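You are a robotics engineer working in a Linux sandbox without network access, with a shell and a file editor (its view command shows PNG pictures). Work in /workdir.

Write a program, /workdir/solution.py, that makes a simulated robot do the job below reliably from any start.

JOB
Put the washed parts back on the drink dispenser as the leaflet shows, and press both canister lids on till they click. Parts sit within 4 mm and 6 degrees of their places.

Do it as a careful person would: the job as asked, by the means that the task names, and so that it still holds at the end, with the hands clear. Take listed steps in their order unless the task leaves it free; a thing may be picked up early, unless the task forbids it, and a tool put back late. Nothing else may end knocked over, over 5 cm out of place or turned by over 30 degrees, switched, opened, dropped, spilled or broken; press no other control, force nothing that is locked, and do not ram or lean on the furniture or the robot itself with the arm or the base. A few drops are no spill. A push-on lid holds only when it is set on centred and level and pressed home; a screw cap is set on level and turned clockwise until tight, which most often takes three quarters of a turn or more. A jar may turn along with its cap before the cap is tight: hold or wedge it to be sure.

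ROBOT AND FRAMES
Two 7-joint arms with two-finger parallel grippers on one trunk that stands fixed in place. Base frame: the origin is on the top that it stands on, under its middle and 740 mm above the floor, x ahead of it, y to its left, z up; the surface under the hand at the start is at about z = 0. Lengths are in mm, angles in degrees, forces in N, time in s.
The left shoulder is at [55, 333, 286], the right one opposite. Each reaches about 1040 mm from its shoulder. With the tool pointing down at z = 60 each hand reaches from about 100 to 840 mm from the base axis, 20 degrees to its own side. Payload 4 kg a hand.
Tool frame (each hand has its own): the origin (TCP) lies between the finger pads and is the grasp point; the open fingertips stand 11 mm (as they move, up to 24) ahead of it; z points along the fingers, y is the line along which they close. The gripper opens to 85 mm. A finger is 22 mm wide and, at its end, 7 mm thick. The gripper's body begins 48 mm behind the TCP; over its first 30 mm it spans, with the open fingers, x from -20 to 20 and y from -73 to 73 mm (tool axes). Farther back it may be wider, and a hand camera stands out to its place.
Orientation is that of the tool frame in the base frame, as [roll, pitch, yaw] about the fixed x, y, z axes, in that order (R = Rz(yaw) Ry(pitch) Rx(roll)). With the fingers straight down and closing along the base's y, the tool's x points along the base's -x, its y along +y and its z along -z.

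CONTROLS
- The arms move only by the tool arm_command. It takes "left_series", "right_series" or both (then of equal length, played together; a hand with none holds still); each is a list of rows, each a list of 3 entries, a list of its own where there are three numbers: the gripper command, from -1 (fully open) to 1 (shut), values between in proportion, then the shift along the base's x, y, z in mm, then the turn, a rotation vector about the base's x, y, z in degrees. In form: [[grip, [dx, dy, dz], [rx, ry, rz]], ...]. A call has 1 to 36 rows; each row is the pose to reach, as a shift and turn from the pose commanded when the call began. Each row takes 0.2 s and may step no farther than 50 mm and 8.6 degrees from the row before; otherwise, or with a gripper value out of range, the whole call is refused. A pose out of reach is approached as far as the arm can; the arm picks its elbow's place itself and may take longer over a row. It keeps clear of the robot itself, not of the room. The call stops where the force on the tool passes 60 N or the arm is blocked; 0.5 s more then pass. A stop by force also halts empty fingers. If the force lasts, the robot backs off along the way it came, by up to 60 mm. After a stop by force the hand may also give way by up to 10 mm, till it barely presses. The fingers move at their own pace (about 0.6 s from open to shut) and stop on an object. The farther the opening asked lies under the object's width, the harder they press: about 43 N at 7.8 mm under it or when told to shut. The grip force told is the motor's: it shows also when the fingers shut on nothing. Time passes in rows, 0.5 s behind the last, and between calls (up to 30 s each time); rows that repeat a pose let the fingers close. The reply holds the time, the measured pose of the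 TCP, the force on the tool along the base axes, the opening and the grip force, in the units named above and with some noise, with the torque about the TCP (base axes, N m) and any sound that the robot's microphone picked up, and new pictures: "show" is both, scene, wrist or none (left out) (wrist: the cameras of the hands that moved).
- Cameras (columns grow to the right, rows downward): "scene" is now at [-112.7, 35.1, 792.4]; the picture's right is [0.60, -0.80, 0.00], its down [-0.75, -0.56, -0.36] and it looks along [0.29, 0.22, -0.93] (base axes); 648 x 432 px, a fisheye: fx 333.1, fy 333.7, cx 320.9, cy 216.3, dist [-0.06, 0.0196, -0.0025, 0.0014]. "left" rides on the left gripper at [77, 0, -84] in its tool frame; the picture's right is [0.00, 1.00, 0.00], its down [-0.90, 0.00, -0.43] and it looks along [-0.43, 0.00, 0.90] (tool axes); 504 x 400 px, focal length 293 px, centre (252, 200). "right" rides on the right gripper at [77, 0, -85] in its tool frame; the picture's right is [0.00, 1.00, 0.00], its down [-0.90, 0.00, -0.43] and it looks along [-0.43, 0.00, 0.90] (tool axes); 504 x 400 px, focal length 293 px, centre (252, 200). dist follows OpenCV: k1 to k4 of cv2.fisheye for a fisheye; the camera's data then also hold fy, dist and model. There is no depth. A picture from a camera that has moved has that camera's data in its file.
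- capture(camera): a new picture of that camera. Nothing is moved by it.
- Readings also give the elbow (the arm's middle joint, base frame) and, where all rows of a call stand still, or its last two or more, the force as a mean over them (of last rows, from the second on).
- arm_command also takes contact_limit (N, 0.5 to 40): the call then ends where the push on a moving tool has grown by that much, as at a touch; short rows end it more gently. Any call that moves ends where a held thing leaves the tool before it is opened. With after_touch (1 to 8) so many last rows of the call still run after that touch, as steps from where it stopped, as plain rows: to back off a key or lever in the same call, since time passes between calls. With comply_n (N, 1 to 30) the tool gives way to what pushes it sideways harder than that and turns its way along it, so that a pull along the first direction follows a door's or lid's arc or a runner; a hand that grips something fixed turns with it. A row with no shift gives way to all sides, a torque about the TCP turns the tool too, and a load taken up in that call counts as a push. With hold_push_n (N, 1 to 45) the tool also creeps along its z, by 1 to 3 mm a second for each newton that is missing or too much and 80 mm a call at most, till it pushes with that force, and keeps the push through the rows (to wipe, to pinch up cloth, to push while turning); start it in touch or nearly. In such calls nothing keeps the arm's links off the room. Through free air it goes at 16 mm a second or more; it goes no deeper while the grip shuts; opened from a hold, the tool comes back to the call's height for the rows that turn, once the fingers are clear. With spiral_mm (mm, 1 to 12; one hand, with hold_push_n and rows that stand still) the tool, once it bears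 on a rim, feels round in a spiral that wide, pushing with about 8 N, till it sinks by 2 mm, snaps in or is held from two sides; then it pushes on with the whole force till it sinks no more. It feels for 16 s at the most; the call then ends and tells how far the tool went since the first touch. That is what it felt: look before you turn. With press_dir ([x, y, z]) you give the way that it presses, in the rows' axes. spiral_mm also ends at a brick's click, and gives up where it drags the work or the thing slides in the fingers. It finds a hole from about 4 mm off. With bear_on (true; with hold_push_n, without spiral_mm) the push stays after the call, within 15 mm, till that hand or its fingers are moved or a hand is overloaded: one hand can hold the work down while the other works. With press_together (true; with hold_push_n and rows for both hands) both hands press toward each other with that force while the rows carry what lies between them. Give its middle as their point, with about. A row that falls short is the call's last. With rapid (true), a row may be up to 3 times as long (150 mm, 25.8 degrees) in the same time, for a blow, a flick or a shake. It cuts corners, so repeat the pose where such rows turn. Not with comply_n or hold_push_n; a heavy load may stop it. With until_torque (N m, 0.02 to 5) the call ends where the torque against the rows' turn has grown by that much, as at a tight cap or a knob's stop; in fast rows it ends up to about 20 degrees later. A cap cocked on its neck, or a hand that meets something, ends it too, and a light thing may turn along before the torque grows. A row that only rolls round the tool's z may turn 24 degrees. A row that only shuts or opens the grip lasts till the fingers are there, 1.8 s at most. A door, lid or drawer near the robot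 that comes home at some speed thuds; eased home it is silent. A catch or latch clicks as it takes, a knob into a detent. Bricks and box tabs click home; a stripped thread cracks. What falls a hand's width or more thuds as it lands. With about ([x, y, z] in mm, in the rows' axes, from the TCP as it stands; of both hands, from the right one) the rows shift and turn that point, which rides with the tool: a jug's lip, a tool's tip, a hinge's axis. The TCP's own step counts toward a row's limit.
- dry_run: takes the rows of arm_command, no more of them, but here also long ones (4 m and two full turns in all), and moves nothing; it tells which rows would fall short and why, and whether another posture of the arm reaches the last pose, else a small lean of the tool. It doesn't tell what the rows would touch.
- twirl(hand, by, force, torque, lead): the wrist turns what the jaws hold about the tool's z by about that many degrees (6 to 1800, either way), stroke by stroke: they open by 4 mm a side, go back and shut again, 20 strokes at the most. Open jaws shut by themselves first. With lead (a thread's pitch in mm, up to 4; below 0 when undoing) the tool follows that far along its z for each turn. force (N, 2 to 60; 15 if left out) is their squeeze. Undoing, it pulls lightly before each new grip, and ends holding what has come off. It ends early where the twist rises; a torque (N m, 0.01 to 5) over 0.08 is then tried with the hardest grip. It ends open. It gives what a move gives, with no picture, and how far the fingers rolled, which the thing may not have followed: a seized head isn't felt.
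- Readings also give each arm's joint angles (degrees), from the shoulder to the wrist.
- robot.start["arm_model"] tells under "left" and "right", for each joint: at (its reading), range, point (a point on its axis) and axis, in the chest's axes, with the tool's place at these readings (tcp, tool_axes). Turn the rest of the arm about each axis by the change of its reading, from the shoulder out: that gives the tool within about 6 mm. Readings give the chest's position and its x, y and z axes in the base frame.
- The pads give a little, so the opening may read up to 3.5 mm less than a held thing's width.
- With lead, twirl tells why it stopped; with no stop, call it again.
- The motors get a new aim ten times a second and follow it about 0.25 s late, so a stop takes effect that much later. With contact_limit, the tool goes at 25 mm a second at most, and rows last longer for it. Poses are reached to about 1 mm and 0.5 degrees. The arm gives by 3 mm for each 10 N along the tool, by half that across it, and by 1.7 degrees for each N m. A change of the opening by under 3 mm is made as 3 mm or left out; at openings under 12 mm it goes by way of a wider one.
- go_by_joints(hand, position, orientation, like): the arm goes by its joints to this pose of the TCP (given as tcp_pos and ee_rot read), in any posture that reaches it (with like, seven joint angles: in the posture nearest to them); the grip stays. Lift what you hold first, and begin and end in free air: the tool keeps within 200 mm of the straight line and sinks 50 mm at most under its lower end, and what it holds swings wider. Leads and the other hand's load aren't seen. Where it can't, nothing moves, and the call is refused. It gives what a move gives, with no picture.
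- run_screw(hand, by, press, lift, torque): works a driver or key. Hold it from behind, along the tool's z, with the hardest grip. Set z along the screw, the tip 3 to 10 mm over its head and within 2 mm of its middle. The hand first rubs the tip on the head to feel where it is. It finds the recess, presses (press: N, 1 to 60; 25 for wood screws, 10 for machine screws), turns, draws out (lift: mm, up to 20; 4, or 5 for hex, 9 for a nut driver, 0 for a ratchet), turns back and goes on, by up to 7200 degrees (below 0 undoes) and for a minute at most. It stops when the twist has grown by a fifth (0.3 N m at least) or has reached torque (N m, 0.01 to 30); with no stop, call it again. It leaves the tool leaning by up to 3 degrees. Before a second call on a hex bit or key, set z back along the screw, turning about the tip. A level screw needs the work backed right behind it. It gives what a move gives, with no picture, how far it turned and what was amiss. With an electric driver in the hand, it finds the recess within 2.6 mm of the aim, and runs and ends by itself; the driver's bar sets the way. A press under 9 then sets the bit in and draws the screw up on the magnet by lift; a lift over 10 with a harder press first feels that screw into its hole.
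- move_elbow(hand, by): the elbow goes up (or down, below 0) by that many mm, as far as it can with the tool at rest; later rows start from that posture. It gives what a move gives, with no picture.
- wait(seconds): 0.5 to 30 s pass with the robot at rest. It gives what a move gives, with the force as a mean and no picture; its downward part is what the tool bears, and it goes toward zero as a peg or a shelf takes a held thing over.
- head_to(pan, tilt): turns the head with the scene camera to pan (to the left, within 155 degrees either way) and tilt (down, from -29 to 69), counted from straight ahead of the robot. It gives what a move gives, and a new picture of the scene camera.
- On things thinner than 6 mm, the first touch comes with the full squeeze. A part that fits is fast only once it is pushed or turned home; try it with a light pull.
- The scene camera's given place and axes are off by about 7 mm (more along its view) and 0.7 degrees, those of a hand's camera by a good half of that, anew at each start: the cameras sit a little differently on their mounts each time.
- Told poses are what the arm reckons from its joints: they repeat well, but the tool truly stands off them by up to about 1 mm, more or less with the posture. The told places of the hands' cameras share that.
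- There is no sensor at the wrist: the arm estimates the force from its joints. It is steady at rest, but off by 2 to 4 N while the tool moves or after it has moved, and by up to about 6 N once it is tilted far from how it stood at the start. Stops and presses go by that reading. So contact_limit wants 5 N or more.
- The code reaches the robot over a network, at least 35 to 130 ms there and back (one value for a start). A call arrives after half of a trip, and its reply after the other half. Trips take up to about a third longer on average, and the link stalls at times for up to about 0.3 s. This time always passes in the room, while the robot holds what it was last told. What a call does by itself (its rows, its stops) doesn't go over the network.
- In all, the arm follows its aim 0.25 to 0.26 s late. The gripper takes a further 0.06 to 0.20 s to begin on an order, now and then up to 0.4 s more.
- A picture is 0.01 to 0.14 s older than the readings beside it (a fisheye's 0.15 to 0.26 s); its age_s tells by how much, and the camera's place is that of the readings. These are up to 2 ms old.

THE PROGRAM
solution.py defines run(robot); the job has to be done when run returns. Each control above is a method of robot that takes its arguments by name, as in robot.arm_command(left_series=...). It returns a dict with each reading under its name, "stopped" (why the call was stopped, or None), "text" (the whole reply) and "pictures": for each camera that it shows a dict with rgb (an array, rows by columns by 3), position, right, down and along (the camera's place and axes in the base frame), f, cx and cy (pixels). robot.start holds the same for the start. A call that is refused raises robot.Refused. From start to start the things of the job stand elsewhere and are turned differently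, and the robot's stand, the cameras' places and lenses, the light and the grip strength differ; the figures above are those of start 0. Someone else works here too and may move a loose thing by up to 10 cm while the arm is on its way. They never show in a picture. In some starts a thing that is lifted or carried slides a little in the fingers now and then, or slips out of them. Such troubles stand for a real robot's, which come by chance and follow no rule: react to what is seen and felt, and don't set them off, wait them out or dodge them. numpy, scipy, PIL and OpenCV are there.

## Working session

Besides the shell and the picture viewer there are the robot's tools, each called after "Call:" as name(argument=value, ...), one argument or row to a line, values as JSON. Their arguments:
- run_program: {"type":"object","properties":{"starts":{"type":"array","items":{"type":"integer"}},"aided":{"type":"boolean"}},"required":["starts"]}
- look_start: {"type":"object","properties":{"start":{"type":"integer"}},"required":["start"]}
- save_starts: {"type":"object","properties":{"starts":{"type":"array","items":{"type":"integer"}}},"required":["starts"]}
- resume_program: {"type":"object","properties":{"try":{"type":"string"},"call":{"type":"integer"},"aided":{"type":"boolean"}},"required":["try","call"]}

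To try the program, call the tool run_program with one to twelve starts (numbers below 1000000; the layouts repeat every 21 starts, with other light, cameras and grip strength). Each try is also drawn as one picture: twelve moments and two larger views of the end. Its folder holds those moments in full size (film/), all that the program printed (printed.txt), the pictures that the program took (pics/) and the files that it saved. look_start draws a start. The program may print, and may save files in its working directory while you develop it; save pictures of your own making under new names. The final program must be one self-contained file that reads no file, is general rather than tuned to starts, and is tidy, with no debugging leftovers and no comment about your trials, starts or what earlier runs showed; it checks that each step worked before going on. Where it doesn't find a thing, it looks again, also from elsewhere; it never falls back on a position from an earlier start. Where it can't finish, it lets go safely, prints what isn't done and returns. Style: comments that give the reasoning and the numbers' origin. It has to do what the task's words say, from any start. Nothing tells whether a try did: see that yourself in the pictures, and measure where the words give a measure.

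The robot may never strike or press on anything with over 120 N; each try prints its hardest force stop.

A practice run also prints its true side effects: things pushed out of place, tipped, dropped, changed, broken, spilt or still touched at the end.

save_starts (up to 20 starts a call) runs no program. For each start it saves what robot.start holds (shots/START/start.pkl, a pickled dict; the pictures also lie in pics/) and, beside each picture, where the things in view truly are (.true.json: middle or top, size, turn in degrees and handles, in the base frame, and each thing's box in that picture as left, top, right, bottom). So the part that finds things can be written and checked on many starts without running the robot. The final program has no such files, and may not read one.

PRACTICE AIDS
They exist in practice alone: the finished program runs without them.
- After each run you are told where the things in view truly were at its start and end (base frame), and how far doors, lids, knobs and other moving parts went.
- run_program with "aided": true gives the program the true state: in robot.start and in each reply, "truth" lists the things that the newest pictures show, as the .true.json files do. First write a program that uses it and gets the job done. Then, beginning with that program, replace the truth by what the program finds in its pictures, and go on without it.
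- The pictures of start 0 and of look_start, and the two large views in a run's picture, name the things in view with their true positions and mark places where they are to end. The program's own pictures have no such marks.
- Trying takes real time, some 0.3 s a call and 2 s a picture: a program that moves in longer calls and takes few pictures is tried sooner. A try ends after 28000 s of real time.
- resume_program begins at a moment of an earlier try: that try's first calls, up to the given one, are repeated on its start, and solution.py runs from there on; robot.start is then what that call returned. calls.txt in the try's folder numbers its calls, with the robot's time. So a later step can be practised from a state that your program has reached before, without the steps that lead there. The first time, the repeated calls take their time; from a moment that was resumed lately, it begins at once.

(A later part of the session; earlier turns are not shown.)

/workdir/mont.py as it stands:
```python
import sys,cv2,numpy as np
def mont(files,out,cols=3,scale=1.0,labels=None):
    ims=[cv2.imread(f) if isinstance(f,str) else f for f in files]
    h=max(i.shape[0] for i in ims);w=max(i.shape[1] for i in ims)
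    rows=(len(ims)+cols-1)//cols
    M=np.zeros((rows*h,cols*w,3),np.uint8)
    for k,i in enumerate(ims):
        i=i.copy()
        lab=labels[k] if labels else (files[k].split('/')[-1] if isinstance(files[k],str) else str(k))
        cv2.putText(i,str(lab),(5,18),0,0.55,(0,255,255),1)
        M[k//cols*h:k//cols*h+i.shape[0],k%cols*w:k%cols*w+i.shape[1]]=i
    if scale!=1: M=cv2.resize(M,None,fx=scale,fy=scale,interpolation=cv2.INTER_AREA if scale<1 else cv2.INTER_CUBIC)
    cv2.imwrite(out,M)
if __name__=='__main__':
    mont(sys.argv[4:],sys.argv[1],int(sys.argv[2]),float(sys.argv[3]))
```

```bash
cd /workdir; cat src/h_job.py src/z_dev.py
```

```text
# ---------------------------------------------------------------------------------- the job

TOUCH = 8  # N: a stop at this push is clear of the arm's 2 to 4 N of force error, and harms nothing
PRESSES = (32, 45)  # N: push fits go home under 6 to 30 N; 45 is the most that the arm will hold

# How a part may slide and pivot between the jaws, a little or a lot (tool frame), and sit amiss (its own frame).
TIPS = nudge([(x, 0, z, 0, turn, 0) for x in range(-3, 4) for z in range(-3, 9) for turn in range(-6, 7, 2)])
SWINGS = nudge([(x, 0, z, 0, turn, 0) for x in range(-8, 9, 2) for z in range(-6, 15, 2) for turn in range(-30, 31, 3)])
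PERCHES = nudge([(x, y, z, a, b, 0) for x in range(-6, 7, 3) for y in range(-6, 7, 3) for z in range(3, 19, 3)
                 for a in range(-12, 13, 4) for b in range(-12, 13, 4)])
SPINS = at(yaw=np.arange(-44, 45, 2))
SLIDES = at(*np.mgrid[-4:5, -4:5].reshape(2, -1))  # rims are 3 wide, so a fit may catch on the wrong side of one
# Where to try a part that lands on a rim; the tightest seats have 1 mm of play to each side.
PECKS = [(0, 0), (0, 0), (1.5, 0), (-1.5, 0), (0, 1.5), (0, -1.5), (1.5, 1.5), (-1.5, -1.5), (1.5, -1.5), (-1.5, 1.5)]


class Job:
    """Takes the leaflet's steps one by one."""

    def __init__(self, robot):
        self.body = Body(robot)
        self.room, self.scout = self.body.room, Scout(self.body)

    def plan(self, things, goal, rise=30):
        plans = [self.room.transfer(hand, thing, goal, rise) for thing in things for hand in self.body.hands]
        return min(filter(None, plans), key=lambda plan: plan.cost, default=None)

    def lose(self, thing):
        self.room.things.remove(thing)
        self.body.lost = thing

    def approach(self, hand, thing, way):
        """Goes down to a grasp, looking on the way whether the part still lies there; gives the way as it went."""
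        body, kind, planned = self.body, thing.kind, thing.T
        others = [other for other in self.room.things if other is not thing]
        tools, freedom = np.array(way.tools), [1, 1, 0, 0, 0, 1] if thing.loose else [2] * 6
        for leg in (slice(0), slice(None, 1, -1), slice(1, None, -1)):  # at the top, 24 mm short, at the part
            if len(tools[leg]) and body.glide(hand, tools[leg], contact_limit=TOUCH):
                self.room.snags.append((hand, tools[0]))
                body.back_out(hand, tools)
                raise Trouble(f"the hand did not get down to the {kind.name}")
            view, top = body.look(hand), not len(tools[leg])
            if top and thing.loose:
                there = self.scout.refresh(view, thing) or view.support(thing, others)[1] < 0.3  # or out of view
                thing.T = kind.nearest_turn(thing.T, planned)
                if self.room.gaps(hand, np.array(way.joints), [hand.width], without=thing)[:, 0].min() < 0:
                    raise Trouble(f"something has come to lie close to the {kind.name}")
            else:
                trial = Thing(kind, thing.T)
                fit([(trial, view)], {trial: freedom}, [5, 3, 2, 2, 1.5, 1.5], others)
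                there = view.support(trial, others)[0] > 0.6 * kind.least
                thing.T = trial.T if there else thing.T
            if not there:
                self.room.snags.append((hand, tools[0]))  # if the view was at fault, another grasp gives another
                if top or not thing.loose:
                    self.lose(thing)
            if not (there and near(planned, thing.T, 6, 6)):
                body.back_out(hand, tools)
                raise Trouble(f"the {kind.name} is not where it was")
            tools = begun_at(way, thing.T @ inv(planned) @ way.tools[0])
        return tools

    def take(self, plan):
        """Picks the part up and brings it out into free air."""
        body, hand, thing, grasp, way = self.body, plan.hand, plan.thing, plan.grasp, plan.reach
        body.travel(hand, way.joints[-1], way.joints)
        body.grip(hand, reaching(grasp.width)[1])
        tools = self.approach(hand, thing, way)
        body.grip(hand, 0)
        if not max(grasp.width - 4, 0.8) < hand.width < grasp.width + 3:
            body.grip(hand, reaching(grasp.width)[1])
            body.back_out(hand, tools)
            self.room.snags.append((hand, tools[0]))
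            self.lose(thing)
            raise Trouble(f"the fingers did not close on the {thing.kind.name}")
        self.room.things.remove(thing)
        # The jaws centre the part and turn it square to them; what else the hand is off by stays.
        off = difference(np.eye(4), inv(hand.tool) @ tools[0]) * [1, 0, 1, 0, 1, 0]
        hand.load, hand.grasp, hand.grasped = Thing(thing.kind, nudge(off) @ inv(grasp.tool)), grasp, hand.width
        stopped = body.glide(hand, begun_at(plan.take, tools[0])[1:])
        if stopped:
            raise Trouble(f"lifting the {thing.kind.name} {stopped}")

    def measure(self, hand, beneath=()):
        """One picture shows the held part and what it goes on, so that errors of the camera cancel."""
        view, load, tool = self.body.look(hand), hand.load, hand.tool
        part = Thing(load.kind, tool @ load.T)
        things = self.room.things + [part]
        closing = load.T[1, :3] ** 2  # the jaws fix all but sliding between them and pivoting about their line
        held, slid, pivoted = ([*(shift - (shift - 0.5) * closing), *(pivot * closing + 0.05)]
                               for shift, pivot in ((0.5, 0), (1, 0), (2, 2)))
        contact = at(z=fingertip(hand.width) - 5)
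        sunk = shifted(part.T, np.arange(2, 13)[:, None] * [0, 0, -1])
        tipped, swung = (tool @ contact @ moves @ inv(hand.grasp.tool @ contact) for moves in (TIPS, SWINGS))
        # A pivot can always be bent to fit a little better, so it needs a clear lead, or a knock to explain it.
        surprises = [(sunk, slid, 0.03), (tipped, pivoted, 0.11), (swung, pivoted, 0.03 if hand.knocked else 0.16)]
        if part.kind is ROTOR:  # its round stem may roll between the jaws
            surprises.append((part.T @ SPINS, [*held[:5], 3], 0.03))
        locate(view, part, things, held, surprises)
        load.T, hand.knocked = inv(tool) @ part.T, False
        self.register(view, beneath, things)

    def register(self, view, beneath, things):
        """Measures the dispenser, and then what sits on it; each camera places them a little differently."""
        freedom = [1, 1, 0, 0, 0, 0.3]
        for thing in beneath:
            before, whole = thing.T, thing is self.room.dispenser
            locate(view, thing, things, freedom, [(before @ SLIDES, freedom, 0.08 if whole else 0.2)])
            if view.evidence(thing, things) < 50:  # a sliver that shows past the load would only mislead
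                thing.T = before
            elif whole:
                for other in things:
                    if other.seat is not None and other is not thing:
                        other.T = thing.T @ inv(before) @ other.T

    def lower(self, hand, way, goal, beneath, stages):
        """Brings the load down a way, measuring it again at some heights; tells whether it arrived."""
        body, start = self.body, hand.load.T

        def aim(height=0):
            return shifted(hand.load.kind.nearest_turn(goal(), way.tools[0] @ start) @ inv(hand.load.T), (0, 0, height))

        def as_planned():
            """Measures anew, and tells whether the way still fits: the aim is near it, and within the joints' ends."""
            self.measure(hand, beneath)
            postures = hand.arm.inverse(aim(), hand.q[2] + np.array([-15, 0, 15]))  # the arm swivels a little by itself
            return near(aim(), way.tools[0], 8, 5) and hand.arm.spare(postures).max() > 0

        def aligned(height):
            for _ in range(3):
                if not as_planned():
                    return False
                if near(hand.tool, aim(height), 0.7, 0.5):
                    break
                body.glide(hand, [aim(height)] * 2, contact_limit=TOUCH)
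            return True

        if not as_planned():
            return False
        path = [T for T in begun_at(way, aim())[::-1] if T[2, 3] > aim(stages[0])[2, 3]]
        for height in stages:
            hand.knocked = bool(body.glide(hand, path + [aim(height)], contact_limit=TOUCH))
            if hand.knocked or not aligned(height):
                return False
            path = []
        # Where the part lands on a rim, it is lifted and tried again a little to each side.
        for count, (x, y) in enumerate(PECKS):
            aside = goal()[:3, :3] @ (x, y, 0)
            if count:
                lifted = shifted(hand.tool, (0, 0, 4))
                body.glide(hand, [lifted, shifted(aim(lifted[2, 3] - aim()[2, 3]), aside)])
            body.glide(hand, [shifted(aim(-3), aside)], step=3, contact_limit=TOUCH)
            if not as_planned():
                return False
            if hand.tool[2, 3] - aim()[2, 3] < 2.5:
                return True
        return False

    def deliver(self, hand, way, goal, beneath=(), stages=(20,)):
        """Sets the load down at a goal and lets go. If it shifts in the jaws, the way there is planned anew."""
        body, kind = self.body, hand.load.kind
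        for _ in range(3):
            body.travel(hand, way.joints[-1], way.joints)
            if self.lower(hand, way, goal, beneath, stages):
                thing, hand.load = Thing(kind, hand.tool @ hand.load.T), None
                self.room.things.append(thing)
                body.grip(hand, parting(hand.grasped)[1])
                body.glide(hand, begun_at(way, hand.tool)[1:])
                return thing
            self.room.snags.append((hand, way.tools[0]))
            body.back_out(hand, np.array(way.tools))
            way = self.room.way_to(hand, goal(), stages[0])
            if way is None:
                break
        raise Trouble(f"the {kind.name} could not be set down")

    def let_down(self, hand):
        """Lowers the load till something bears it, and lets go; how it comes to rest is not known."""
        body, start = self.body, hand.tool
        body.glide(hand, [shifted(start, (0, 0, -start[2, 3]))], contact_limit=TOUCH)
        body.lost, hand.load = Thing(hand.load.kind, hand.tool @ hand.load.T), None
        body.grip(hand, parting(hand.grasped)[1])
        body.glide(hand, [start])

    def set_aside(self, hand):
        """Frees a hand by setting its load down on the counter: upright if it can, else as it is held."""
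        kind, T = hand.load.kind, hand.tool @ hand.load.T
        places = [self.room.free_places(kind, rest, T[:3, 3]) for rest in (kind.rests[0], kind.nearest_rest(T))]
        for place in np.concatenate(places):
            way = self.room.way_to(hand, place, 30)
            if way:
                break
        else:
            raise Trouble(f"there is no place for the {kind.name}")
        try:
            self.deliver(hand, way, lambda: place).T = place
        except Trouble:
            if not hand.load or norm((hand.tool @ hand.load.T - place)[:2, 3]) > 60:
                raise
            self.let_down(hand)  # it is over the place, but does not hang as it seems to

    def stopover(self, thing, goal, rest):
        """A plan that rests a part on the counter where another grasp takes it on, and that place."""
        kind, found = thing.kind, []
        self.room.things.remove(thing)
        for place in self.room.free_places(kind, rest, (thing.T[:3, 3] + goal[:3, 3]) / 2):
            first = self.plan([thing], place)
            second = first and self.plan([Thing(kind, place)], goal, kind.stages[0])
            if first and not second and rest is not kind.rests[0]:  # it will do if it can be stood up there
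                second = self.plan([Thing(kind, place)], place @ inv(rest) @ at(yaw=180))
            if second:
                found.append((first.cost + second.cost, first, place))
                if len(found) == 6:
                    break
        self.room.things.append(thing)
        return min(found, key=lambda item: item[0], default=(0, None, None))[1:]

    def relay(self, thing, goal):
        """Moves a part that no single grasp brings to its goal; one that can't be stood up is turned as it lies."""
        kind = thing.kind
        plan, place = self.stopover(thing, goal, kind.rests[0])
        if not plan and kind.nearest_rest(thing.T) is not kind.rests[0]:
            plan, place = self.stopover(thing, goal, kind.nearest_rest(thing.T))
        if not plan:
            if self.room.close is TIGHT:  # it may not lie as it seemed to
                self.lose(thing)
            self.room.close = TIGHT
            raise Trouble(f"no grasp takes the {kind.name} to its place")
        self.take(plan)
        self.deliver(plan.hand, plan.put, lambda: place).T = place

    def preview(self, plan, things):
        """Measures what a part will go on with the empty hand, from where it will bring the part."""
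        self.body.grip(plan.hand, parting(plan.grasp.width)[1])
        self.body.travel(plan.hand, plan.put.joints[-1])
        view, planned = self.body.look(plan.hand), self.room.dispenser.T
        for _ in range(3):  # each round makes up for 5 mm or so, and the head's camera may have been off by 10
            self.register(view, things, self.room.things)
        if not near(planned, self.room.dispenser.T, 4, 2):
            raise Trouble("the dispenser does not stand quite where it seemed to")

    def fit_in(self, plan, seat, again):
        """Takes a part to its seat, which is measured on what the part rests on."""
        body, hand, kind = self.body, plan.hand, plan.thing.kind
        beneath = [self.room.dispenser]
        beneath += [thing for thing in self.room.things if thing.kind in RESTS_ON.get(kind, ())
                    and thing.seat is not None and abs(thing.seat[0, 3] - seat[0, 3]) < 50]
        watched = beneath[:-1] if kind is GRID else beneath  # the grid hides the pan

        def goal():
            return beneath[-1].T @ inv(beneath[-1].seat) @ seat

        if (kind is PAN or again) and plan.thing.loose:  # the pan hides the dispenser
            self.preview(plan, beneath)
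        self.take(plan)
        clicks = body.clicks
        try:
            thing = self.deliver(hand, plan.put, goal, [] if kind is PAN else watched, kind.stages)
        except Trouble:
            if not body.lost or norm((body.lost.T - goal())[:2, 3]) > 15:
                raise
            print(f"the {kind.name} slipped out over its seat")
            body.rise(hand)
            body.grip(hand, parting(plan.grasp.width)[1])
            thing, body.lost = Thing(kind, goal()), None
            self.room.things.append(thing)
        self.inspect(hand, thing, seat)
        if kind is LID:
            self.press(hand, thing, clicks)
        thing.seat = seat

    def levelled(self, thing, seat):
        """The pose of a part that has sunk to its seat's height where it is, with the axes of the dispenser."""
        return at(*thing.T[:2, 3], seat[2, 3], yaw_of(thing.kind.nearest_turn(thing.T, self.room.dispenser.T)))

    def seated(self, thing, seat):
        """Whether a part has sunk into a seat; the lowest rim that it can be caught on is 6 high."""
        hull, level = thing.shape.hull, self.levelled(thing, seat)
        raised = (apply(thing.T, hull) - hull)[:, 2].max() - seat[2, 3]
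        if abs(raised) > 4 or not near(self.room.dispenser.T @ seat, level, 6, 5):
            return False
        thing.T = level
        return True

    def inspect(self, hand, thing, seat):
        """Looks whether a part that was let go is there, and has sunk into its seat."""
        view, kind, things = self.body.look(hand), thing.kind, self.room.things
        thing.T = self.levelled(thing, seat)
        locate(view, thing, things, [2, 2, 0, 0, 0, 2], [(thing.T @ PERCHES, [2] * 6, 0.1)])
        settle(thing, [view], things)
        support, share = view.support(thing, things)
        if share > 0.3 and not (support > 0.85 * kind.least and view.has_colour(thing, things)):
            self.lose(thing)
            raise Trouble(f"the {kind.name} is not in its place")
        if not self.seated(thing, seat):
            raise Trouble(f"the {kind.name} does not sit in its place")

    def press(self, hand, lid, clicks):
        """Presses the lid's middle with the shut fingertips, till more than `clicks` clicks have been heard."""
        body, gate, R = self.body, hand.tool, hand.tool[:3, :3]
        body.grip(hand, 0)
        corner = R @ [11 * -np.sign(R[2, 0]) * (abs(R[2, 0]) > 0.1), 0, fingertip(0)]  # the lowest, if it leans
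        touch = pose(R, apply(lid.T, np.array([0, 0, 19]))[0] - corner)
        body.glide(hand, [shifted(touch, (0, 0, 15)), shifted(touch, (0, 0, 1))], contact_limit=TOUCH)
        for force in PRESSES:
            body.rows(hand, [hand.tool] * 12, hold_push_n=force, press_dir=[0, 0, -1])
            if body.clicks > clicks:
                break
        body.rows(hand, [shifted(hand.tool, (0, 0, z)) for z in (20, 35)])  # the arm gave by up to 14 mm
        body.glide(hand, [gate])
        if body.clicks == clicks:
            raise Trouble("the lid did not click")

    def free_hands(self):
        for hand in self.body.hands:
            self.body.rise(hand)
            if hand.load:
                self.set_aside(hand)

    def step(self, kind, seat):
        """One step of the leaflet; tells whether it is done. After any trouble, it goes on from what is then known."""
        self.room.close = CLOSE
        for attempt in range(12):
            try:
                self.free_hands()
                if self.body.lost:
                    lost, self.body.lost = self.body.lost, None
                    found = self.scout.recover(lost, seat)
                    if found and found.kind is not LID and self.seated(found, seat):  # it fell right into place
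                        found.seat = seat
                        return True
                things = [thing for thing in self.room.things if thing.kind is kind and thing.seat is None]
                if not things:
                    self.scout.survey()
                    if kind in self.scout.missing(self.room.things):
                        print(f"the {kind.name} is not to be seen")
                        return False
                    continue
                things = [thing for thing in things if not thing.loose] or things  # one that lies amiss comes first
                goal = self.room.dispenser.T @ seat
                plan = self.plan(things, goal, kind.stages[0])
                if plan:
                    self.fit_in(plan, seat, attempt > 0)
                    return True
                self.relay(min(things, key=lambda thing: norm(thing.T[:3, 3] - goal[:3, 3])), goal)
            except (Trouble, self.body.robot.Refused) as trouble:
                print(trouble)
        return False

    def stand_back(self):
        """Ends with both hands empty and away from the dispenser."""
        body = self.body
        with suppress(Trouble, body.robot.Refused):
            self.free_hands()
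        for hand in body.hands:
            with suppress(Trouble, body.robot.Refused):
                if hand.load:
                    self.let_down(hand)
                if self.room.dispenser and norm((hand.tool - self.room.dispenser.T)[:2, 3]) < 220:
                    spots = body.parking(hand, 50)
                    apart = norm((hand.arm.forward(spots)[0] - self.room.dispenser.T)[:, :2, 3], axis=1)
                    body.park(hand, spots[apart > 220])


def run(robot):
    job, steps = Job(robot), list(STEPS)
    try:
        job.scout.find_all()
        while steps and job.step(*steps[0]):
            steps.pop(0)
    except (Trouble, robot.Refused) as trouble:
        print(trouble)
    finally:
        job.stand_back()
        print("Not done: " + ", ".join(kind.name for kind, _ in steps) if steps else "All parts are in place.")
import pickle, time, os
np.set_printoptions(precision=1, suppress=True, linewidth=200)
LOG = open('log.txt', 'w')
def log(*a): LOG.write(' '.join(map(str, a)).replace('np.float64', '').replace('array', '').replace('([', '[').replace('])', ']') + '\n'); LOG.flush()
class Spy:
    def __init__(s, robot):
        s._r = robot; s.start = robot.start; s.Refused = robot.Refused; s.n = 0; s.truth = robot.start.get('truth'); s.t0 = time.time()
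    def __getattr__(s, name):
        def call(**k):
            short = {a: (f'{len(v)} rows to {v[-1][0]:.2f} {np.array(v[-1][1])} {np.array(v[-1][2])}' if a.endswith('series') else np.array(v) if isinstance(v, list) else v) for a, v in k.items() if a != 'show'}
            try: r = getattr(s._r, name)(**k)
            except s.Refused as e:
                log('  REFUSED', name, short, e); raise
            s.n += 1
            h = k.get('hand') or ('left' if 'left_series' in k else 'right' if 'right_series' in k else None)
            log(f'  #{s.n} {time.time()-s.t0:.0f}s t={r.get("time")}', name, *[f'{a}={v}' for a, v in short.items()], *(['->', np.array(r[h + '_tcp_pos']), 'q', np.array(r[h + '_joint angles']).round(), 'w', r[h + '_gripper_width'], 'F', np.array(r[h + '_wrist_force'])] if h else []), r.get('stopped') or '', *re.findall('heard:.*', r['text']))
            if r.get('pictures'): s.truth = r.get('truth')
            s.last = r
            return r
        return call
_view = Body.view
NV = [0]
def view(self, picture, hand=None):
    v = _view(self, picture, hand); v.n = NV[0]; NV[0] += 1
    side = [hand.side if hand else 'scene']
    pickle.dump(dict(picture=picture, told=v.told, side=side[0], mount=v.mount.T, balls=v.balls, fingers=hand and (hand.width, v.fingers[0].T), truth=self.robot.truth, things=[(t.kind.name, t.T, t.seat) for t in self.room.things],
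                     grasp=hand and hand.grasp and tuple(hand.grasp), hands=[(h.side, h.q, h.tool, h.width, h.load and (h.load.kind.name, h.load.T)) for h in self.hands]), open(f'v{v.n:03d}.pkl', 'wb'))
    log('  view', v.n, side[0], v.eye)
    return v
Body.view = view
_print = print
def print(*a, **k):
    if 'file' in k: return _print(*a, **k)
    log('>>', *a)
def true_pose(t):
    T = at(*t['centre'][:2], t.get('foot_top_z', [0])[0], t['yaw'])
    return T @ at(0, 27) if t['name'] in ('cocoa canister', 'malt canister') else T
def versus(robot, thing, T=None):
    T = thing.T if T is None else T
    c = [t for t in robot.truth or [] if t['name'].endswith(thing.kind.name)]
    if not c: return None
    t = min(c, key=lambda t: norm(true_pose(t)[:3, 3] - T[:3, 3]))
    return difference(thing.kind.nearest_turn(true_pose(t), T), T)[[0, 1, 2, 5]], t['tilt']
def wrap(cls, name, after):
    f = getattr(cls, name)
    def g(self, *a, **k):
        t0 = time.time(); r = f(self, *a, **k); after(self, r, time.time() - t0, *a); return r
    setattr(cls, name, g)
wrap(Scout, 'leaflet_in', lambda s, r, dt, *a: log('leaflet', r[0], r[1] and r[1].T[:3, 3]))
wrap(Scout, 'sightings', lambda s, r, dt, *a: log(f'sightings {dt:.1f}s', [(t.kind.name.split()[-1], round(float(w), 1), t.T[:2, 3].round().tolist()) for w, t in r]))
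wrap(Scout, 'find_all', lambda s, r, dt: log('FOUND', *[f'\n   {t.kind.name} {t.T[:3, 3]} {yaw_of(t.T):.1f}' for t in s.room.things], *[difference(np.eye(4), h.mount.T).round(2).tolist() for h in s.body.hands]))
wrap(Scout, 'refresh', lambda s, r, dt, v, t=None: t and log(f'refresh {dt:.1f}s', r, t.kind.name, t.T[:3, 3], np.array(v.support(t, s.room.things)).round(2).tolist(), versus(s.body.robot, t)))
wrap(Job, 'plan', lambda s, r, dt, *a: r and log(f'PLAN {dt:.1f}s', r and (r.hand.side, r.thing.kind.name, round(float(r.cost)), r.grasp.tool[:3, 3], r.grasp.tool[:3, 2].round(2).tolist(), r.take.joints[0], r.put.joints[0])))
wrap(Job, 'preview', lambda s, r, dt, p, b: log('preview', *[(t.kind.name.split()[-1], (versus(s.body.robot, t) or [0])[0]) for t in b]))
wrap(Job, 'measure', lambda s, r, dt, h, b=(): log(f'measure {dt:.1f}s in hand', inv(h.load.T)[:3, 3], Rotation.from_matrix(h.load.T[:3, :3]).as_euler('zxy', degrees=True), 'err', versus(s.body.robot, h.load, h.tool @ h.load.T), *[(t.kind.name.split()[-1], (versus(s.body.robot, t) or [0])[0]) for t in b]))
wrap(Job, 'inspect', lambda s, r, dt, h, t, seat: log('inspected', t.kind.name, difference(seat, inv(s.room.dispenser.T) @ t.T)))
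wrap(Job, 'lower', lambda s, r, dt, *a: r or log('>> lower failed'))
_run = run
def run(robot):
    pickle.dump(robot.start, open('start.pkl', 'wb'))
    _run(Spy(robot))
wrap(Scout, 'fallen_in', lambda s, r, dt, *a: log(f'fallen {dt:.1f}s', round(float(r[0]), 2), r[1] and (r[1].T[:3, 3], r[1].T[:3, 2].round(2).tolist(), versus(s.body.robot, r[1]))))
DROPS = {}
_take = Job.take
def take(self, plan):
    _take(self, plan)
    how = DROPS.pop(plan.thing.kind.name, None)
    if how:
        b, h = self.body, plan.hand
        if how == 'mid':
            path = self.room.route(h, plan.put.joints[-1], whole=False)
            b.travel(h, path[0] if len(path) > 1 else (h.q + path[0]) / 2)
        if how == 'put': b.travel(h, plan.put.joints[-1])
        if isinstance(how, tuple):
            T = h.tool @ pose(rot(how[0], how[1]))
            low = min(apply(T @ h.load.T, h.load.shape.hull)[:, 2].min(), (apply(T, hand_balls(85)[:, :3])[:, 2] - hand_balls(85)[:, 3]).min())
            b.glide(h, [T, shifted(T, (0, 0, min(0, how[2] - low)))], contact_limit=8)
        log('>> FORCED DROP', how, h.tool[:3, 3])
        b.grip(h, h.grasped + 12); b.grip(h, 0)
Job.take = take
```

```bash
cd /workdir; cat src/g_find.py; cat /tmp/t44.py; cat sm.sh lg.sh
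```

```text
# ---------------------------------------------------------------------------------- finding things

ON_COUNTER = [4, 4, 0, 0, 0, 3]  # the freedom of a thing that stands on the counter

LEANS = nudge([(x, y, z, a, b, 0) for x in range(-6, 7, 3) for y in range(-6, 7, 3) for z in range(-12, 13, 4)
               for a in range(-20, 21, 5) for b in range(-20, 21, 5)])  # how a fallen part may lie off the level


class Scout:
    """Finds the dispenser, the leaflet and the parts, and learns how the cameras sit."""

    MOUNT_FREEDOM = [2, 2, 2, 0.4, 0.4, 0.4]

    def __init__(self, body):
        self.body, self.room = body, body.room
        pictures = body.robot.start["pictures"]
        self.views = [body.view(pictures[hand.side], hand) for hand in body.hands]
        self.scenes = [body.view(pictures["scene"])]
        self.pad_sights = [self.sight_pads(hand, pictures[hand.side]) for hand in body.hands]

    def sight_pads(self, hand, picture):
        """The pads' place is known exactly, so their picture shows how the hand's camera is shifted."""
        thing, view = pads(hand.width, hand.tool), View(picture, told_pose(picture), hand.mount, np.zeros((0, 4)))
        points, tangents, _ = view.edges(thing)
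        _, normals, scale = view.trace(thing.T, points, tangents)
        across, along = np.arange(-11.0, 12), np.arange(-27, 28, 1.5)  # it is least sure along its view
        shifts = np.array(list(itertools.product(across, across, along)))
        pixels = view.lens(apply(inv(view.told) @ thing.T, points) - shifts[:, None])
        scores = (sample(blur(view.lines, 1.5), pixels) * doubled(normals) * scale[:, None]).sum((1, 2))
        hand.mount.T = at(*shifts[scores.argmax()])
        fit([(thing, view)], {hand.mount: self.MOUNT_FREEDOM}, [3, 2, 2, 1.5, 1.5, 1])
        return thing, view

    def dispenser_guesses(self, view):
        """Likely poses of the dispenser round the largest red patch; its tower looks alike from both sides."""
        red, green, blue = np.moveaxis(view.colour, -1, 0)
        reddish = (red - green > 0.3) & (np.abs(green - blue) < (red - green) / 2)
        ticks = np.arange(-1100.0, 1101, 20)
        grid = np.stack(np.meshgrid(ticks, ticks, [120], indexing="ij"), -1)[:, :, 0]
        patch = cv2.blur(sample(reddish.astype(np.float32), view.project(grid)) * view.shows(grid), (9, 9))
        if patch.max() < 0.2:
            return []
        centre = grid[np.unravel_index(patch.argmax(), patch.shape)][:2]
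        return [T @ flip for _, T in candidates(view, DISPENSER.shape, np.eye(4), range(0, 360, 6), centre, 140, 5, 2)
                for flip in (np.eye(4), at(0, 110, 0, 180))]

    def dispenser_in(self, view, guess):
        """How much a picture speaks for the dispenser near a pose, and its best fit there."""
        if view.support(Thing(DISPENSER, guess))[1] < 0.1:
            return 0, guess
        yaws = yaw_of(guess) + np.arange(-4, 5, 2)
        thing = Thing(DISPENSER, candidates(view, DISPENSER.shape, np.eye(4), yaws, guess[:2, 3], 28, 4, 1)[0][1])
        fit([(thing, view)], {thing: [10, 10, 6, 1, 1, 4]}, [4, 3, 3, 2, 2, 1.5])
        amount = len(view.edges(thing)[0]) / len(DISPENSER.shape.points)
        return (view.support(thing)[0] - 0.25) * amount, at(*thing.T[:2, 3], 0, yaw_of(thing.T))  # 0.25 is chance

    def turn_head(self, pan, tilt):
        reply = self.body.order("head_to", pan=float(np.clip(pan, -150, 150)), tilt=float(np.clip(tilt, 30, 68)))
        self.scenes.append(self.body.view(reply["pictures"]["scene"]))
        return self.scenes[-1]

    def swing_arms(self):
        """Turns each arm outward, high above the counter, as it may be hiding something."""
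        for hand in self.body.hands:
            spots = self.body.parking(hand, max(hand.q[0] - 25, -130))
            self.body.park(hand, spots[hand.arm.forward(spots)[0][:, 2, 3] > 400])

    def find_dispenser(self):
        views = self.views + self.scenes
        for pan in (60, 0, -60, None):
            verdicts = [[self.dispenser_in(view, guess) for view in views]
                        for guess in itertools.chain(*map(self.dispenser_guesses, views))]
            best = max(verdicts, key=lambda verdict: sum(worth for worth, _ in verdict), default=[(0, None)])
            worth, T = max(best, key=lambda item: item[0])
            if worth > 0.08:
                self.room.dispenser = Thing(DISPENSER, T, np.eye(4))
                self.room.things = [self.room.dispenser]
                return
            if pan is not None:
                self.swing_arms()
                views = [self.turn_head(pan, 55)] + [self.body.look(hand) for hand in self.body.hands]
        raise Trouble("the dispenser is not to be seen")

    def leaflet_in(self, view):
        """The best fit of a sheet that faces the front and is full of print, with its worth."""
        D, found = self.room.dispenser, [(0, None)]
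        sheet = np.array(list(itertools.product(range(-190, 191, 10), range(-130, 131, 10), [0])))
        yaws = yaw_of(D.T) + np.arange(-30, 31, 3)
        for centre in apply(D.T, np.array([(x, 330, 0) for x in (-320, 0, 320)])):
            for _, T in candidates(view, LEAFLET.shape, EASEL, yaws, centre[:2], 170, 8, 3):
                thing = Thing(LEAFLET, T)
                fit([(thing, view)], {thing: [10, 6, 10, 1, 3, 3]}, [4, 3, 3, 2, 2, 1.5], [D])
                support, share = view.support(thing, [D])
                face = apply(thing.T, sheet)
                face = face[view.shows(face)]
                eye = apply(inv(thing.T), view.eye)[0]  # seen edge-on, any long line would pass for a sheet
                if share > 0.6 and len(face) and eye[2] > 0.2 * norm(eye) and not thing.overlaps(D):
                    found.append((support * norm(sample(view.lines, view.project(face)[None]), axis=2).mean(), thing))
        return max(found, key=lambda item: item[0])

    def find_leaflet(self):
        """The leaflet's easel is only an obstacle; the head camera shows it whole unless an arm is in front."""
        x, y, _ = apply(self.room.dispenser.T, np.array([150, 250, 0]))[0] - HEAD_POST[-1, :3]
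        for turn in range(5):
            view = self.turn_head(np.degrees(np.arctan2(y, x)), 50) if turn else self.scenes[0]
            if view.support(self.room.dispenser)[1] > 0.3:
                fit([(self.room.dispenser, view)], {view.mount: [5, 5, 8, 0.6, 0.6, 0.6]}, [4, 3, 3, 2, 2, 1.5])
            worth, thing = self.leaflet_in(view)
            if worth > 0.08:
                sights = [(thing, view) for view in [view] + self.views if view.support(thing)[1] > 0.2]
                fit(sights, {thing: [10, 6, 10, 1, 2, 2]}, [6, 4, 4, 3, 2, 2], self.room.things)
                self.room.things.append(thing)
                return
            if turn:
                self.swing_arms()

    def sightings(self, view, kinds, centres, reach, known):
        """Parts that the picture bears out on the counter round some centres, each with its worth."""
        found = []
        for kind, centre in itertools.product(kinds, centres):
            for score, T in candidates(view, kind.shape, np.eye(4), kind.yaws, centre[:2], reach, 3, 3):
                thing = Thing(kind, T)
                if score > 0.12 and view.support(thing, known)[1] > 0.55 and view.has_colour(thing, known):
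                    fit([(thing, view)], {thing: ON_COUNTER}, [3, 2, 1.5, 1], known)
                    settle(thing, [view], known)
                    support, share = view.support(thing, known)
                    if support > kind.least and not any(map(thing.overlaps, known)):
                        found.append(((support - kind.least) * share ** 2 * len(kind.shape.points) ** 0.5, thing))
        return found

    def missing(self, things):
        """The kinds of which `things` has too few, once for each missing part."""
        kinds = [kind for kind, _ in STEPS]
        for thing in things:
            if thing.kind in kinds:
                kinds.remove(thing.kind)
        return kinds

    def outlooks(self, spots):
        """Postures to look down from, each with its hand and the spots that it should show."""
        found = []
        for hand, view in zip(self.body.hands, self.views):
            q = self.room.waypoints(hand, (315, 390), (-144, -72, 0, 72, 144))
            q = q[(self.room.gaps(hand, q, [OPEN]) >= GATE).all(1)]
            for posture, camera in zip(q, hand.arm.forward(q)[0] @ hand.sight):
                local = apply(inv(camera), spots)  # the fingers fill the picture's lower corners
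                shown = (np.abs(view.lens(local) - view.centre + [0, 30]) < view.centre - [35, 65]).all(1)
                found.append((hand, posture, shown & self.plain_from(camera[:3, 3], spots)))
        return found

    def plain_from(self, eye, spots):
        """Which spots are near enough to an eye for small parts to show, and not behind the dispenser."""
        into = inv(self.room.dispenser.T)
        behind = DISPENSER.shape.hides(apply(into, spots), apply(into, eye)[0], 15)
        return (norm(spots - eye, axis=1) < 600) & ~behind

    def tour(self, views, centre=None):
        """Yields pictures of the counter, each with the spots it shows: of all of it, or from a centre outward."""
        D = self.room.dispenser
        spots = np.array(list(itertools.product(range(-620, 661, 40), range(-300, 341, 40), [10])), float)
        spots = spots[DISPENSER.shape.distance(spots) > 30]
        if centre is not None:  # what fell may also lie in the dispenser, or on it
            spots = np.r_[spots, [(x, y, 40 if y < 0 else 200) for x in range(-60, 61, 40) for y in range(-70, 91, 40)]]
        spots = apply(D.T, spots)
        feet = np.array([(0, 0, 0)] + [hand.arm.shoulder for hand in self.body.hands])
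        spots = spots[norm((spots[:, None] - feet)[..., :2], axis=2).min(1) > 90]
        want = np.ones(len(spots)) if centre is None else 0.001 + np.exp(-norm(spots[:, :2] - centre[:2], axis=1) / 60)
        outlooks, views = self.outlooks(spots), list(views)
        for _ in range(24):
            if not views:
                worth = [want[shown].sum() / (5000 + np.abs(q - hand.q) @ LEVERS) for hand, q, shown in outlooks]
                hand, q, shown = outlooks.pop(int(np.argmax(worth)))
                want[shown] *= 0.5
                try:
                    self.body.travel(hand, q)
                except Trouble:
                    continue
                self.body.grip(hand, OPEN)
                views.append(self.body.look(hand))
            view = views.pop(0)
            shown = view.shows(spots, 20) & self.plain_from(view.eye, spots)
            want[shown] *= 0.2
            yield view, spots[shown]

    def survey(self, views=()):
        """Looks over the counter till no part is missing; faint sightings count only after many pictures."""
        D, known, sightings, seen, surest = self.room.dispenser, list(self.room.things), [], [], 0
        tiles = apply(D.T, np.array(list(itertools.product(range(-545, 601, 187), range(-250, 321, 187), [10]))))
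        wanted = self.missing(known)
        for view, spots in self.tour(views):
            seen.append(view)
            worth, T = self.dispenser_in(view, D.T) if len(known) == 1 else (0, None)
            if worth > max(surest, 0.06):  # a hand's camera places the dispenser better than the head's
                surest, D.T = worth, T
            centres = [tile for tile in tiles if (norm(spots - tile, axis=1) < 150).any()]
            sightings += self.sightings(view, dict.fromkeys(wanted), centres, 96, known)
            things, sure = list(known), list(known)
            for worth, thing in sorted(sightings, key=lambda item: -item[0]):
                if thing.kind in self.missing(things) and not any(map(thing.overlaps, things)):
                    things.append(thing)
                    sure += [thing] * int(worth > 3 - 0.2 * len(seen))
            self.room.things, wanted = things, self.missing(sure)
            if not wanted:
                break
        return seen

    def borne_out(self, thing, views, freedom):
        """Fits a part to the pictures that show it. Gives its spare support, or -1 where it can't be."""
        things, kind = self.room.things, thing.kind
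        views = [view for view in views if view.support(thing, things)[1] > 0.4]
        fit([(thing, view) for view in views], {thing: freedom}, [6, 4, 3, 2, 1.5, 1.5], things)
        settle(thing, views, things)
        supports = np.array([view.support(thing, things) for view in views])
        twins = [other for other in things if other.kind is kind and norm((other.T - thing.T)[:3, 3]) < 20]
        if len(views) < 2 or twins or supports[:, 1].min() < 0.3 or apply(thing.T, kind.shape.hull)[:, 2].min() < -4:
            return -1
        coloured = any(view.has_colour(thing, things) for view in views)
        return np.average(supports[:, 0], weights=supports[:, 1]) - kind.least if coloured else -1

    def fallen_in(self, views, lost, seat):
        """The best fit, to two or more pictures, of a part that fell: it may lean on something or lie on its side."""
        kind, things, found = lost.kind, self.room.things, [(0, None)]
        levels = {0, 28}  # the counter and the low parts; the dispenser's foot, bridge and tower, and the part's seat
        if DISPENSER.shape.distance(apply(inv(self.room.dispenser.T), lost.T[:3, 3] * [1, 1, 0]))[0] < 40:
            levels |= {12, 133, 165, round(seat[2, 3])}
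        for view, level, rest in itertools.product(views[-2:], levels, kind.rests):
            yaws = kind.yaws if rest is kind.rests[0] else range(0, 360, 8)
            for score, T in candidates(view, kind.shape, at(z=level) @ rest, yaws, lost.T[:2, 3], 150, 3, 3):
                flat, free = Thing(kind, T), Thing(kind, T)
                if score > 0.08 and view.support(flat, things)[1] > 0.4:
                    locate(view, free, things, [3] * 6, [(T @ LEANS, [3] * 6, 0)])
                    worth = self.borne_out(free, views, [6] * 6)
                    if free.T[2, 2] > 0.9 and not any(free.overlaps(other, 8) for other in things):
                        free.T = at(*free.T[:2, 3], 0, yaw_of(free.T))  # there is nothing for it to lean on
                        worth = self.borne_out(free, views, ON_COUNTER)
                    found.append((worth, free))
                    if flat.loose:  # a free fit always gains a little, so it has to be clearly better
                        found.append((self.borne_out(flat, views, ON_COUNTER) + 0.05, flat))
        return max(found, key=lambda item: item[0])

    def recover(self, lost, seat):
        """Looks for a part that fell or was moved, from where it last was outward; gives it if it is near there."""
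        hand = min(self.body.hands, key=lambda hand: norm((hand.tool - lost.T)[:3, 3]))
        views, found = [], [(0, None)]
        for view, _ in self.tour([self.body.look(hand)], lost.T[:3, 3]):
            views.append(view)
            self.refresh(view)
            if len(views) > 1:
                found.append(self.fallen_in(views, lost, seat))
            worth, thing = max(found, key=lambda item: item[0])
            if worth > 0.16 - 0.025 * len(views) and thing:
                self.room.things.append(thing)
                return thing
            if len(views) == 6:
                break
        self.survey()
        return None

    def calibrate(self):
        """Fits the hand cameras' mounts and all things together, to every picture taken so far."""
        things = self.room.things
        sights = [(thing, view) for thing in things for view in self.views
                  if np.prod(view.support(thing, things)) > 0.4 * thing.kind.least]
        freedom = {thing: ON_COUNTER for thing in things}
        freedom.update({hand.mount: self.MOUNT_FREEDOM for hand in self.body.hands})
        fit(sights + self.pad_sights, freedom, [4, 3, 3, 2, 2, 1.5, 1.5, 1, 1], things)
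        for thing in things:
            settle(thing, [view for seen, view in sights if seen is thing], things)

    def find_all(self):
        self.find_dispenser()
        self.views = self.survey(self.views)
        self.calibrate()
        self.find_leaflet()
        self.room.floor = 0

    def refresh(self, view, wanted=None):
        """Measures the loose parts in a close picture anew, and tells whether the wanted one is in sight."""
        things, seen = self.room.things, False
        for thing in things:
            if thing.kind.takes and thing.loose and (thing is wanted or view.support(thing, things)[1] > 0.7):
                others = [other for other in things if other is not thing]
                trial = Thing(thing.kind, thing.T)
                fit([(trial, view)], {trial: ON_COUNTER}, [6, 4, 3, 2, 1.5, 1.5], others)
                least = thing.kind.least * (0.7 if thing is wanted else 1)  # it may show only in part
                found = [trial] if view.support(trial, others)[0] > least else []
                if not found or thing is wanted:  # it may have been moved by a hand's width
                    found += [new for _, new in self.sightings(view, [thing.kind], [thing.T[:, 3]], 110, others)]
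                if found:
                    thing.T = max(found, key=lambda new: view.evidence(new, others)).T
                    seen |= thing is wanted
        return seen


__import__('sys').path.insert(0,'/workdir')
from dev import *
from multiprocessing import Pool
# stress: the wanted part lies on its side; is there a plan?
class J(Job):
    def __init__(s,room,H): s.room=room; s.body=type('B',(),dict(hands=H))
    def take(s,plan): s.first=plan
    def deliver(s,h,way,goal): s.place=goal(); return s.first.thing
names=sys.argv[3].split(',')
def one(n):
    rng=np.random.default_rng(n+int(sys.argv[2]))
    st=pickle.load(open(f'shots/{n}/start.pkl','rb')); H=[Hand(st,s) for s in ('left','right')]; H[0].other,H[1].other=H[1],H[0]
    room=Room(); room.things=[t for t in layout(n) if t.kind is not DISPENSER]+[true_D(n)]; room.floor=0
    room.dispenser=room.things[-1]; job=J(room,H); out=[]
    for kind,seat in STEPS:
        c=[t for t in room.things if t.kind is kind and t.seat is None]; goal=room.dispenser.T@seat
        if not c: t=Thing(kind,goal); t.seat=seat; room.things.append(t); continue
        t=c[0]; T0=t.T
        for r,rest in enumerate(kind.rests[1:] if any(x in kind.name for x in names) else ()):
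            for _ in range(80):
                u=rng.uniform(0,1)**2; p=T0[:2,3]*(1-u)+goal[:2,3]*u+rng.normal(0,45,2)
                t.T=at(*p,0,rng.uniform(0,360))@rest
                P=apply(t.T,t.shape.hull)
                if room.distance(P,0,t).min()>5 and norm(P[:,None,:2]-[(0,0),(55,333),(55,-333)],axis=2).min()>65: break
            else: continue
            t1=time.time(); T1=t.T; room.close=CLOSE; how='direct'
            p=job.plan([t],goal,kind.stages[0])
            if not p:
                can=False
                for h in H:
                    for g in kind.takes:
                        if not can: can=np.isfinite(room.postures(h,T1@kind.turns@g.tool,reaching(g.width),t)[1]).any()
                how='notake'
                if can:
                    try: job.relay(t,goal); how='relay' if t.T[2,2]>0.9 else 'turn'; p=job.first
                    except Trouble as e: how='fail'
            out.append((kind.name,r,how,time.time()-t1,n,T1[:2,3],p and round(float(np.degrees(np.arccos(-p.grasp.tool[2,2]))))))
        t.T=goal; t.seat=seat
    return out
with Pool(2) as p: R=sum(p.map(one,eval(sys.argv[1]),1),[])
from collections import Counter
for k in dict.fromkeys((r[0].split()[-1],r[1]) for r in R):
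    S=[r for r in R if (r[0].split()[-1],r[1])==k]
    print(k,dict(Counter(r[2] for r in S)),'tilts',dict(Counter(r[6] for r in S)),'time',np.percentile([r[3] for r in S],[50,100]))
for r in R:
    if r[2] in ('fail','notake') or r[3]>60: print(r)
#!/bin/bash
# sm.sh RUNPREFIX : troubles of each start
for d in runs/$1_start*; do echo "== $d"; grep -E "^>>|REFUSED|Error|Traceback" $d/log.txt | grep -v -E "trials|below|sits|peck 0 0 short|^>> pressed .* 1$" | sed -e 's/position.*like.*}//' | cut -c1-150 | uniq -c | head -${2:-14}; done
#!/bin/bash
# lg.sh RUN [pattern] : compact log
grep -v "^sightings" runs/$1/log.txt | sed -e 's/  */ /g' -e 's/\[ /[/g' -e 's/like=\[[^]]*\]//' -e 's/orientation=\[[^]]*\]//' -e 's/position=\[[^]]*\]//' -e 's/np.float[0-9]*//g' -e 's/arm_command //' -e 's/go_by_joints hand=/J /' -e 's/_series=/ /' -e 's/contact_limit/cl/' -e 's/ t=[0-9.None]*//' | grep -E "${2:-.}"
```

```bash
cd /workdir; ls runs | tail -14; ls runs/037_start153 | head; cat runs/037_start153/printed.txt | head -40; cat dev.py | head -60; nproc
```

```text
036_start143
036_start159
037_start144
037_start145
037_start146
037_start147
037_start148
037_start149
037_start150
037_start151
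037_start152
037_start153
037_start158
037_start162
calls.txt
film
film.png
pics
printed.txt
solution.py
the powder rotor slipped out
no grasp takes the powder rotor to its place
no grasp takes the powder rotor to its place
no grasp takes the powder rotor to its place
no grasp takes the powder rotor to its place
no grasp takes the powder rotor to its place
no grasp takes the powder rotor to its place
no grasp takes the powder rotor to its place
no grasp takes the powder rotor to its place
no grasp takes the powder rotor to its place
no grasp takes the powder rotor to its place
no grasp takes the powder rotor to its place
Not done: powder rotor, canister lid, canister lid
import sys,re,pickle,json,glob,time,os
exec(''.join(open(f).read() for f in sorted(glob.glob('/workdir/src/[a-y]_*.py'))))
from mont import mont
np.set_printoptions(precision=1,suppress=True,linewidth=200)
def bright(rgb,g=0.7):
    a=rgb[...,::-1].astype(float); return np.clip((a/np.percentile(a,99.5))**g*255,0,255).astype(np.uint8)
def draw(view,rgb,things,z=2,others=(),cols=None):
    im=cv2.resize(bright(rgb),None,fx=z,fy=z,interpolation=cv2.INTER_CUBIC)
    for k,t in enumerate(things):
        P,_,_=view.edges(t,others)
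        for u in (view.project(apply(t.T,P))+.5)*z-.5:
            cv2.circle(im,(int(u[0]*16),int(u[1]*16)),10,cols[k] if cols else (0,255,0),-1,cv2.LINE_AA,4)
    return im
def balls_of(r,arms):
    B=[HEAD_POST]
    for s,a in arms.items():
        T,C=a.forward(np.array(r[s+'_joint angles'])); H=hand_balls(r[s+'_gripper_width'])
        B+=[a.column,np.c_[C,a.LINK_RADII],np.c_[apply(T,H[:,:3]),H[:,3]]]
    return np.concatenate(B)
KINDS={k.name:k for k in (PAN,GRID,BRIDGE,FUNNEL,HOOD,ROTOR,COCOA,MALT,LID,LEAFLET)}; KINDS['drink dispenser']=DISPENSER
def true_thing(t):
    k=KINDS.get(t['name'])
    if k is None: return None
    T=at(*t['centre'][:2],t['foot_top_z'][0] if 'foot_top_z' in t else 0,t['yaw'])
    if k in (COCOA,MALT): T=T@at(0,27)
    if k is LEAFLET: T=T@EASEL
    return Thing(k,T)
LAY=pickle.load(open('/workdir/layouts.pkl','rb'))
def layout(n):
    out=[]
    for t in map(true_thing,LAY[n%21]):
        if t and not any(u.kind is t.kind and norm(u.T[:3,3]-t.T[:3,3])<20 for u in out): out.append(t)
    return out
KINDS['dispenser']=DISPENSER
def load_view(run,n):
    d=pickle.load(open(sorted(glob.glob(f'/workdir/runs/{run}*/v{n:03d}.pkl'),key=len)[0],'rb')); m=Mount(); m.T=d['mount']
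    v=View(d['picture'],d.get('told',told_pose(d['picture'])),m,d['balls'],[pads(*d['fingers'])] if d.get('fingers') else []); v.side=d['side']; v.rgb=d['picture']['rgb']; v.truth=d['truth']; v.things=[]
    for name,T,seat in d['things']: t=Thing(KINDS[name],T); t.seat=seat; v.things.append(t)
    v.held=None
    for side,q,tool,w,load in d['hands']:
        if side==d['side']:
            v.tool=tool; v.q=q; v.width=w
            if load: v.held=Thing(KINDS[load[0]],tool@load[1])
    return v
def load_state(run,n):
    """A Body-like state from a saved view."""
    f=sorted(glob.glob(f'/workdir/runs/{run}*/v{n:03d}.pkl'),key=len)[0]; d=pickle.load(open(f,'rb')); st=pickle.load(open(os.path.dirname(f)+'/start.pkl','rb'))
    b=Body(type('R',(),dict(start=st))); b.room.floor=0; b.scout=Scout(b)
    for name,T,seat in d['things']: t=Thing(KINDS[name],T); t.seat=seat; b.room.things.append(t)
    b.room.dispenser=b.room.things[0]
    for h,(side,q,tool,w,load) in zip(b.hands,d['hands']):
        h.q,h.tool,h.width=q,tool,w
        if load: h.load=Thing(KINDS[load[0]],load[1]); h.grasped=w
    return b
DPOS={0:(270,300),20:(270,300),2:(270,350),13:(270,350),17:(270,350),4:(270,600),7:(270,600),12:(270,500),3:(320,650),8:(320,650),11:(320,650),16:(320,650),19:(320,550),15:(320,450),5:(320,350),6:(320,350),9:(320,350),14:(320,350),18:(320,300),10:(320,250)}
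def true_D(n): return Thing(DISPENSER,at(450,-80) if n%21==1 else at(*DPOS[n%21],0,-90))
2
```

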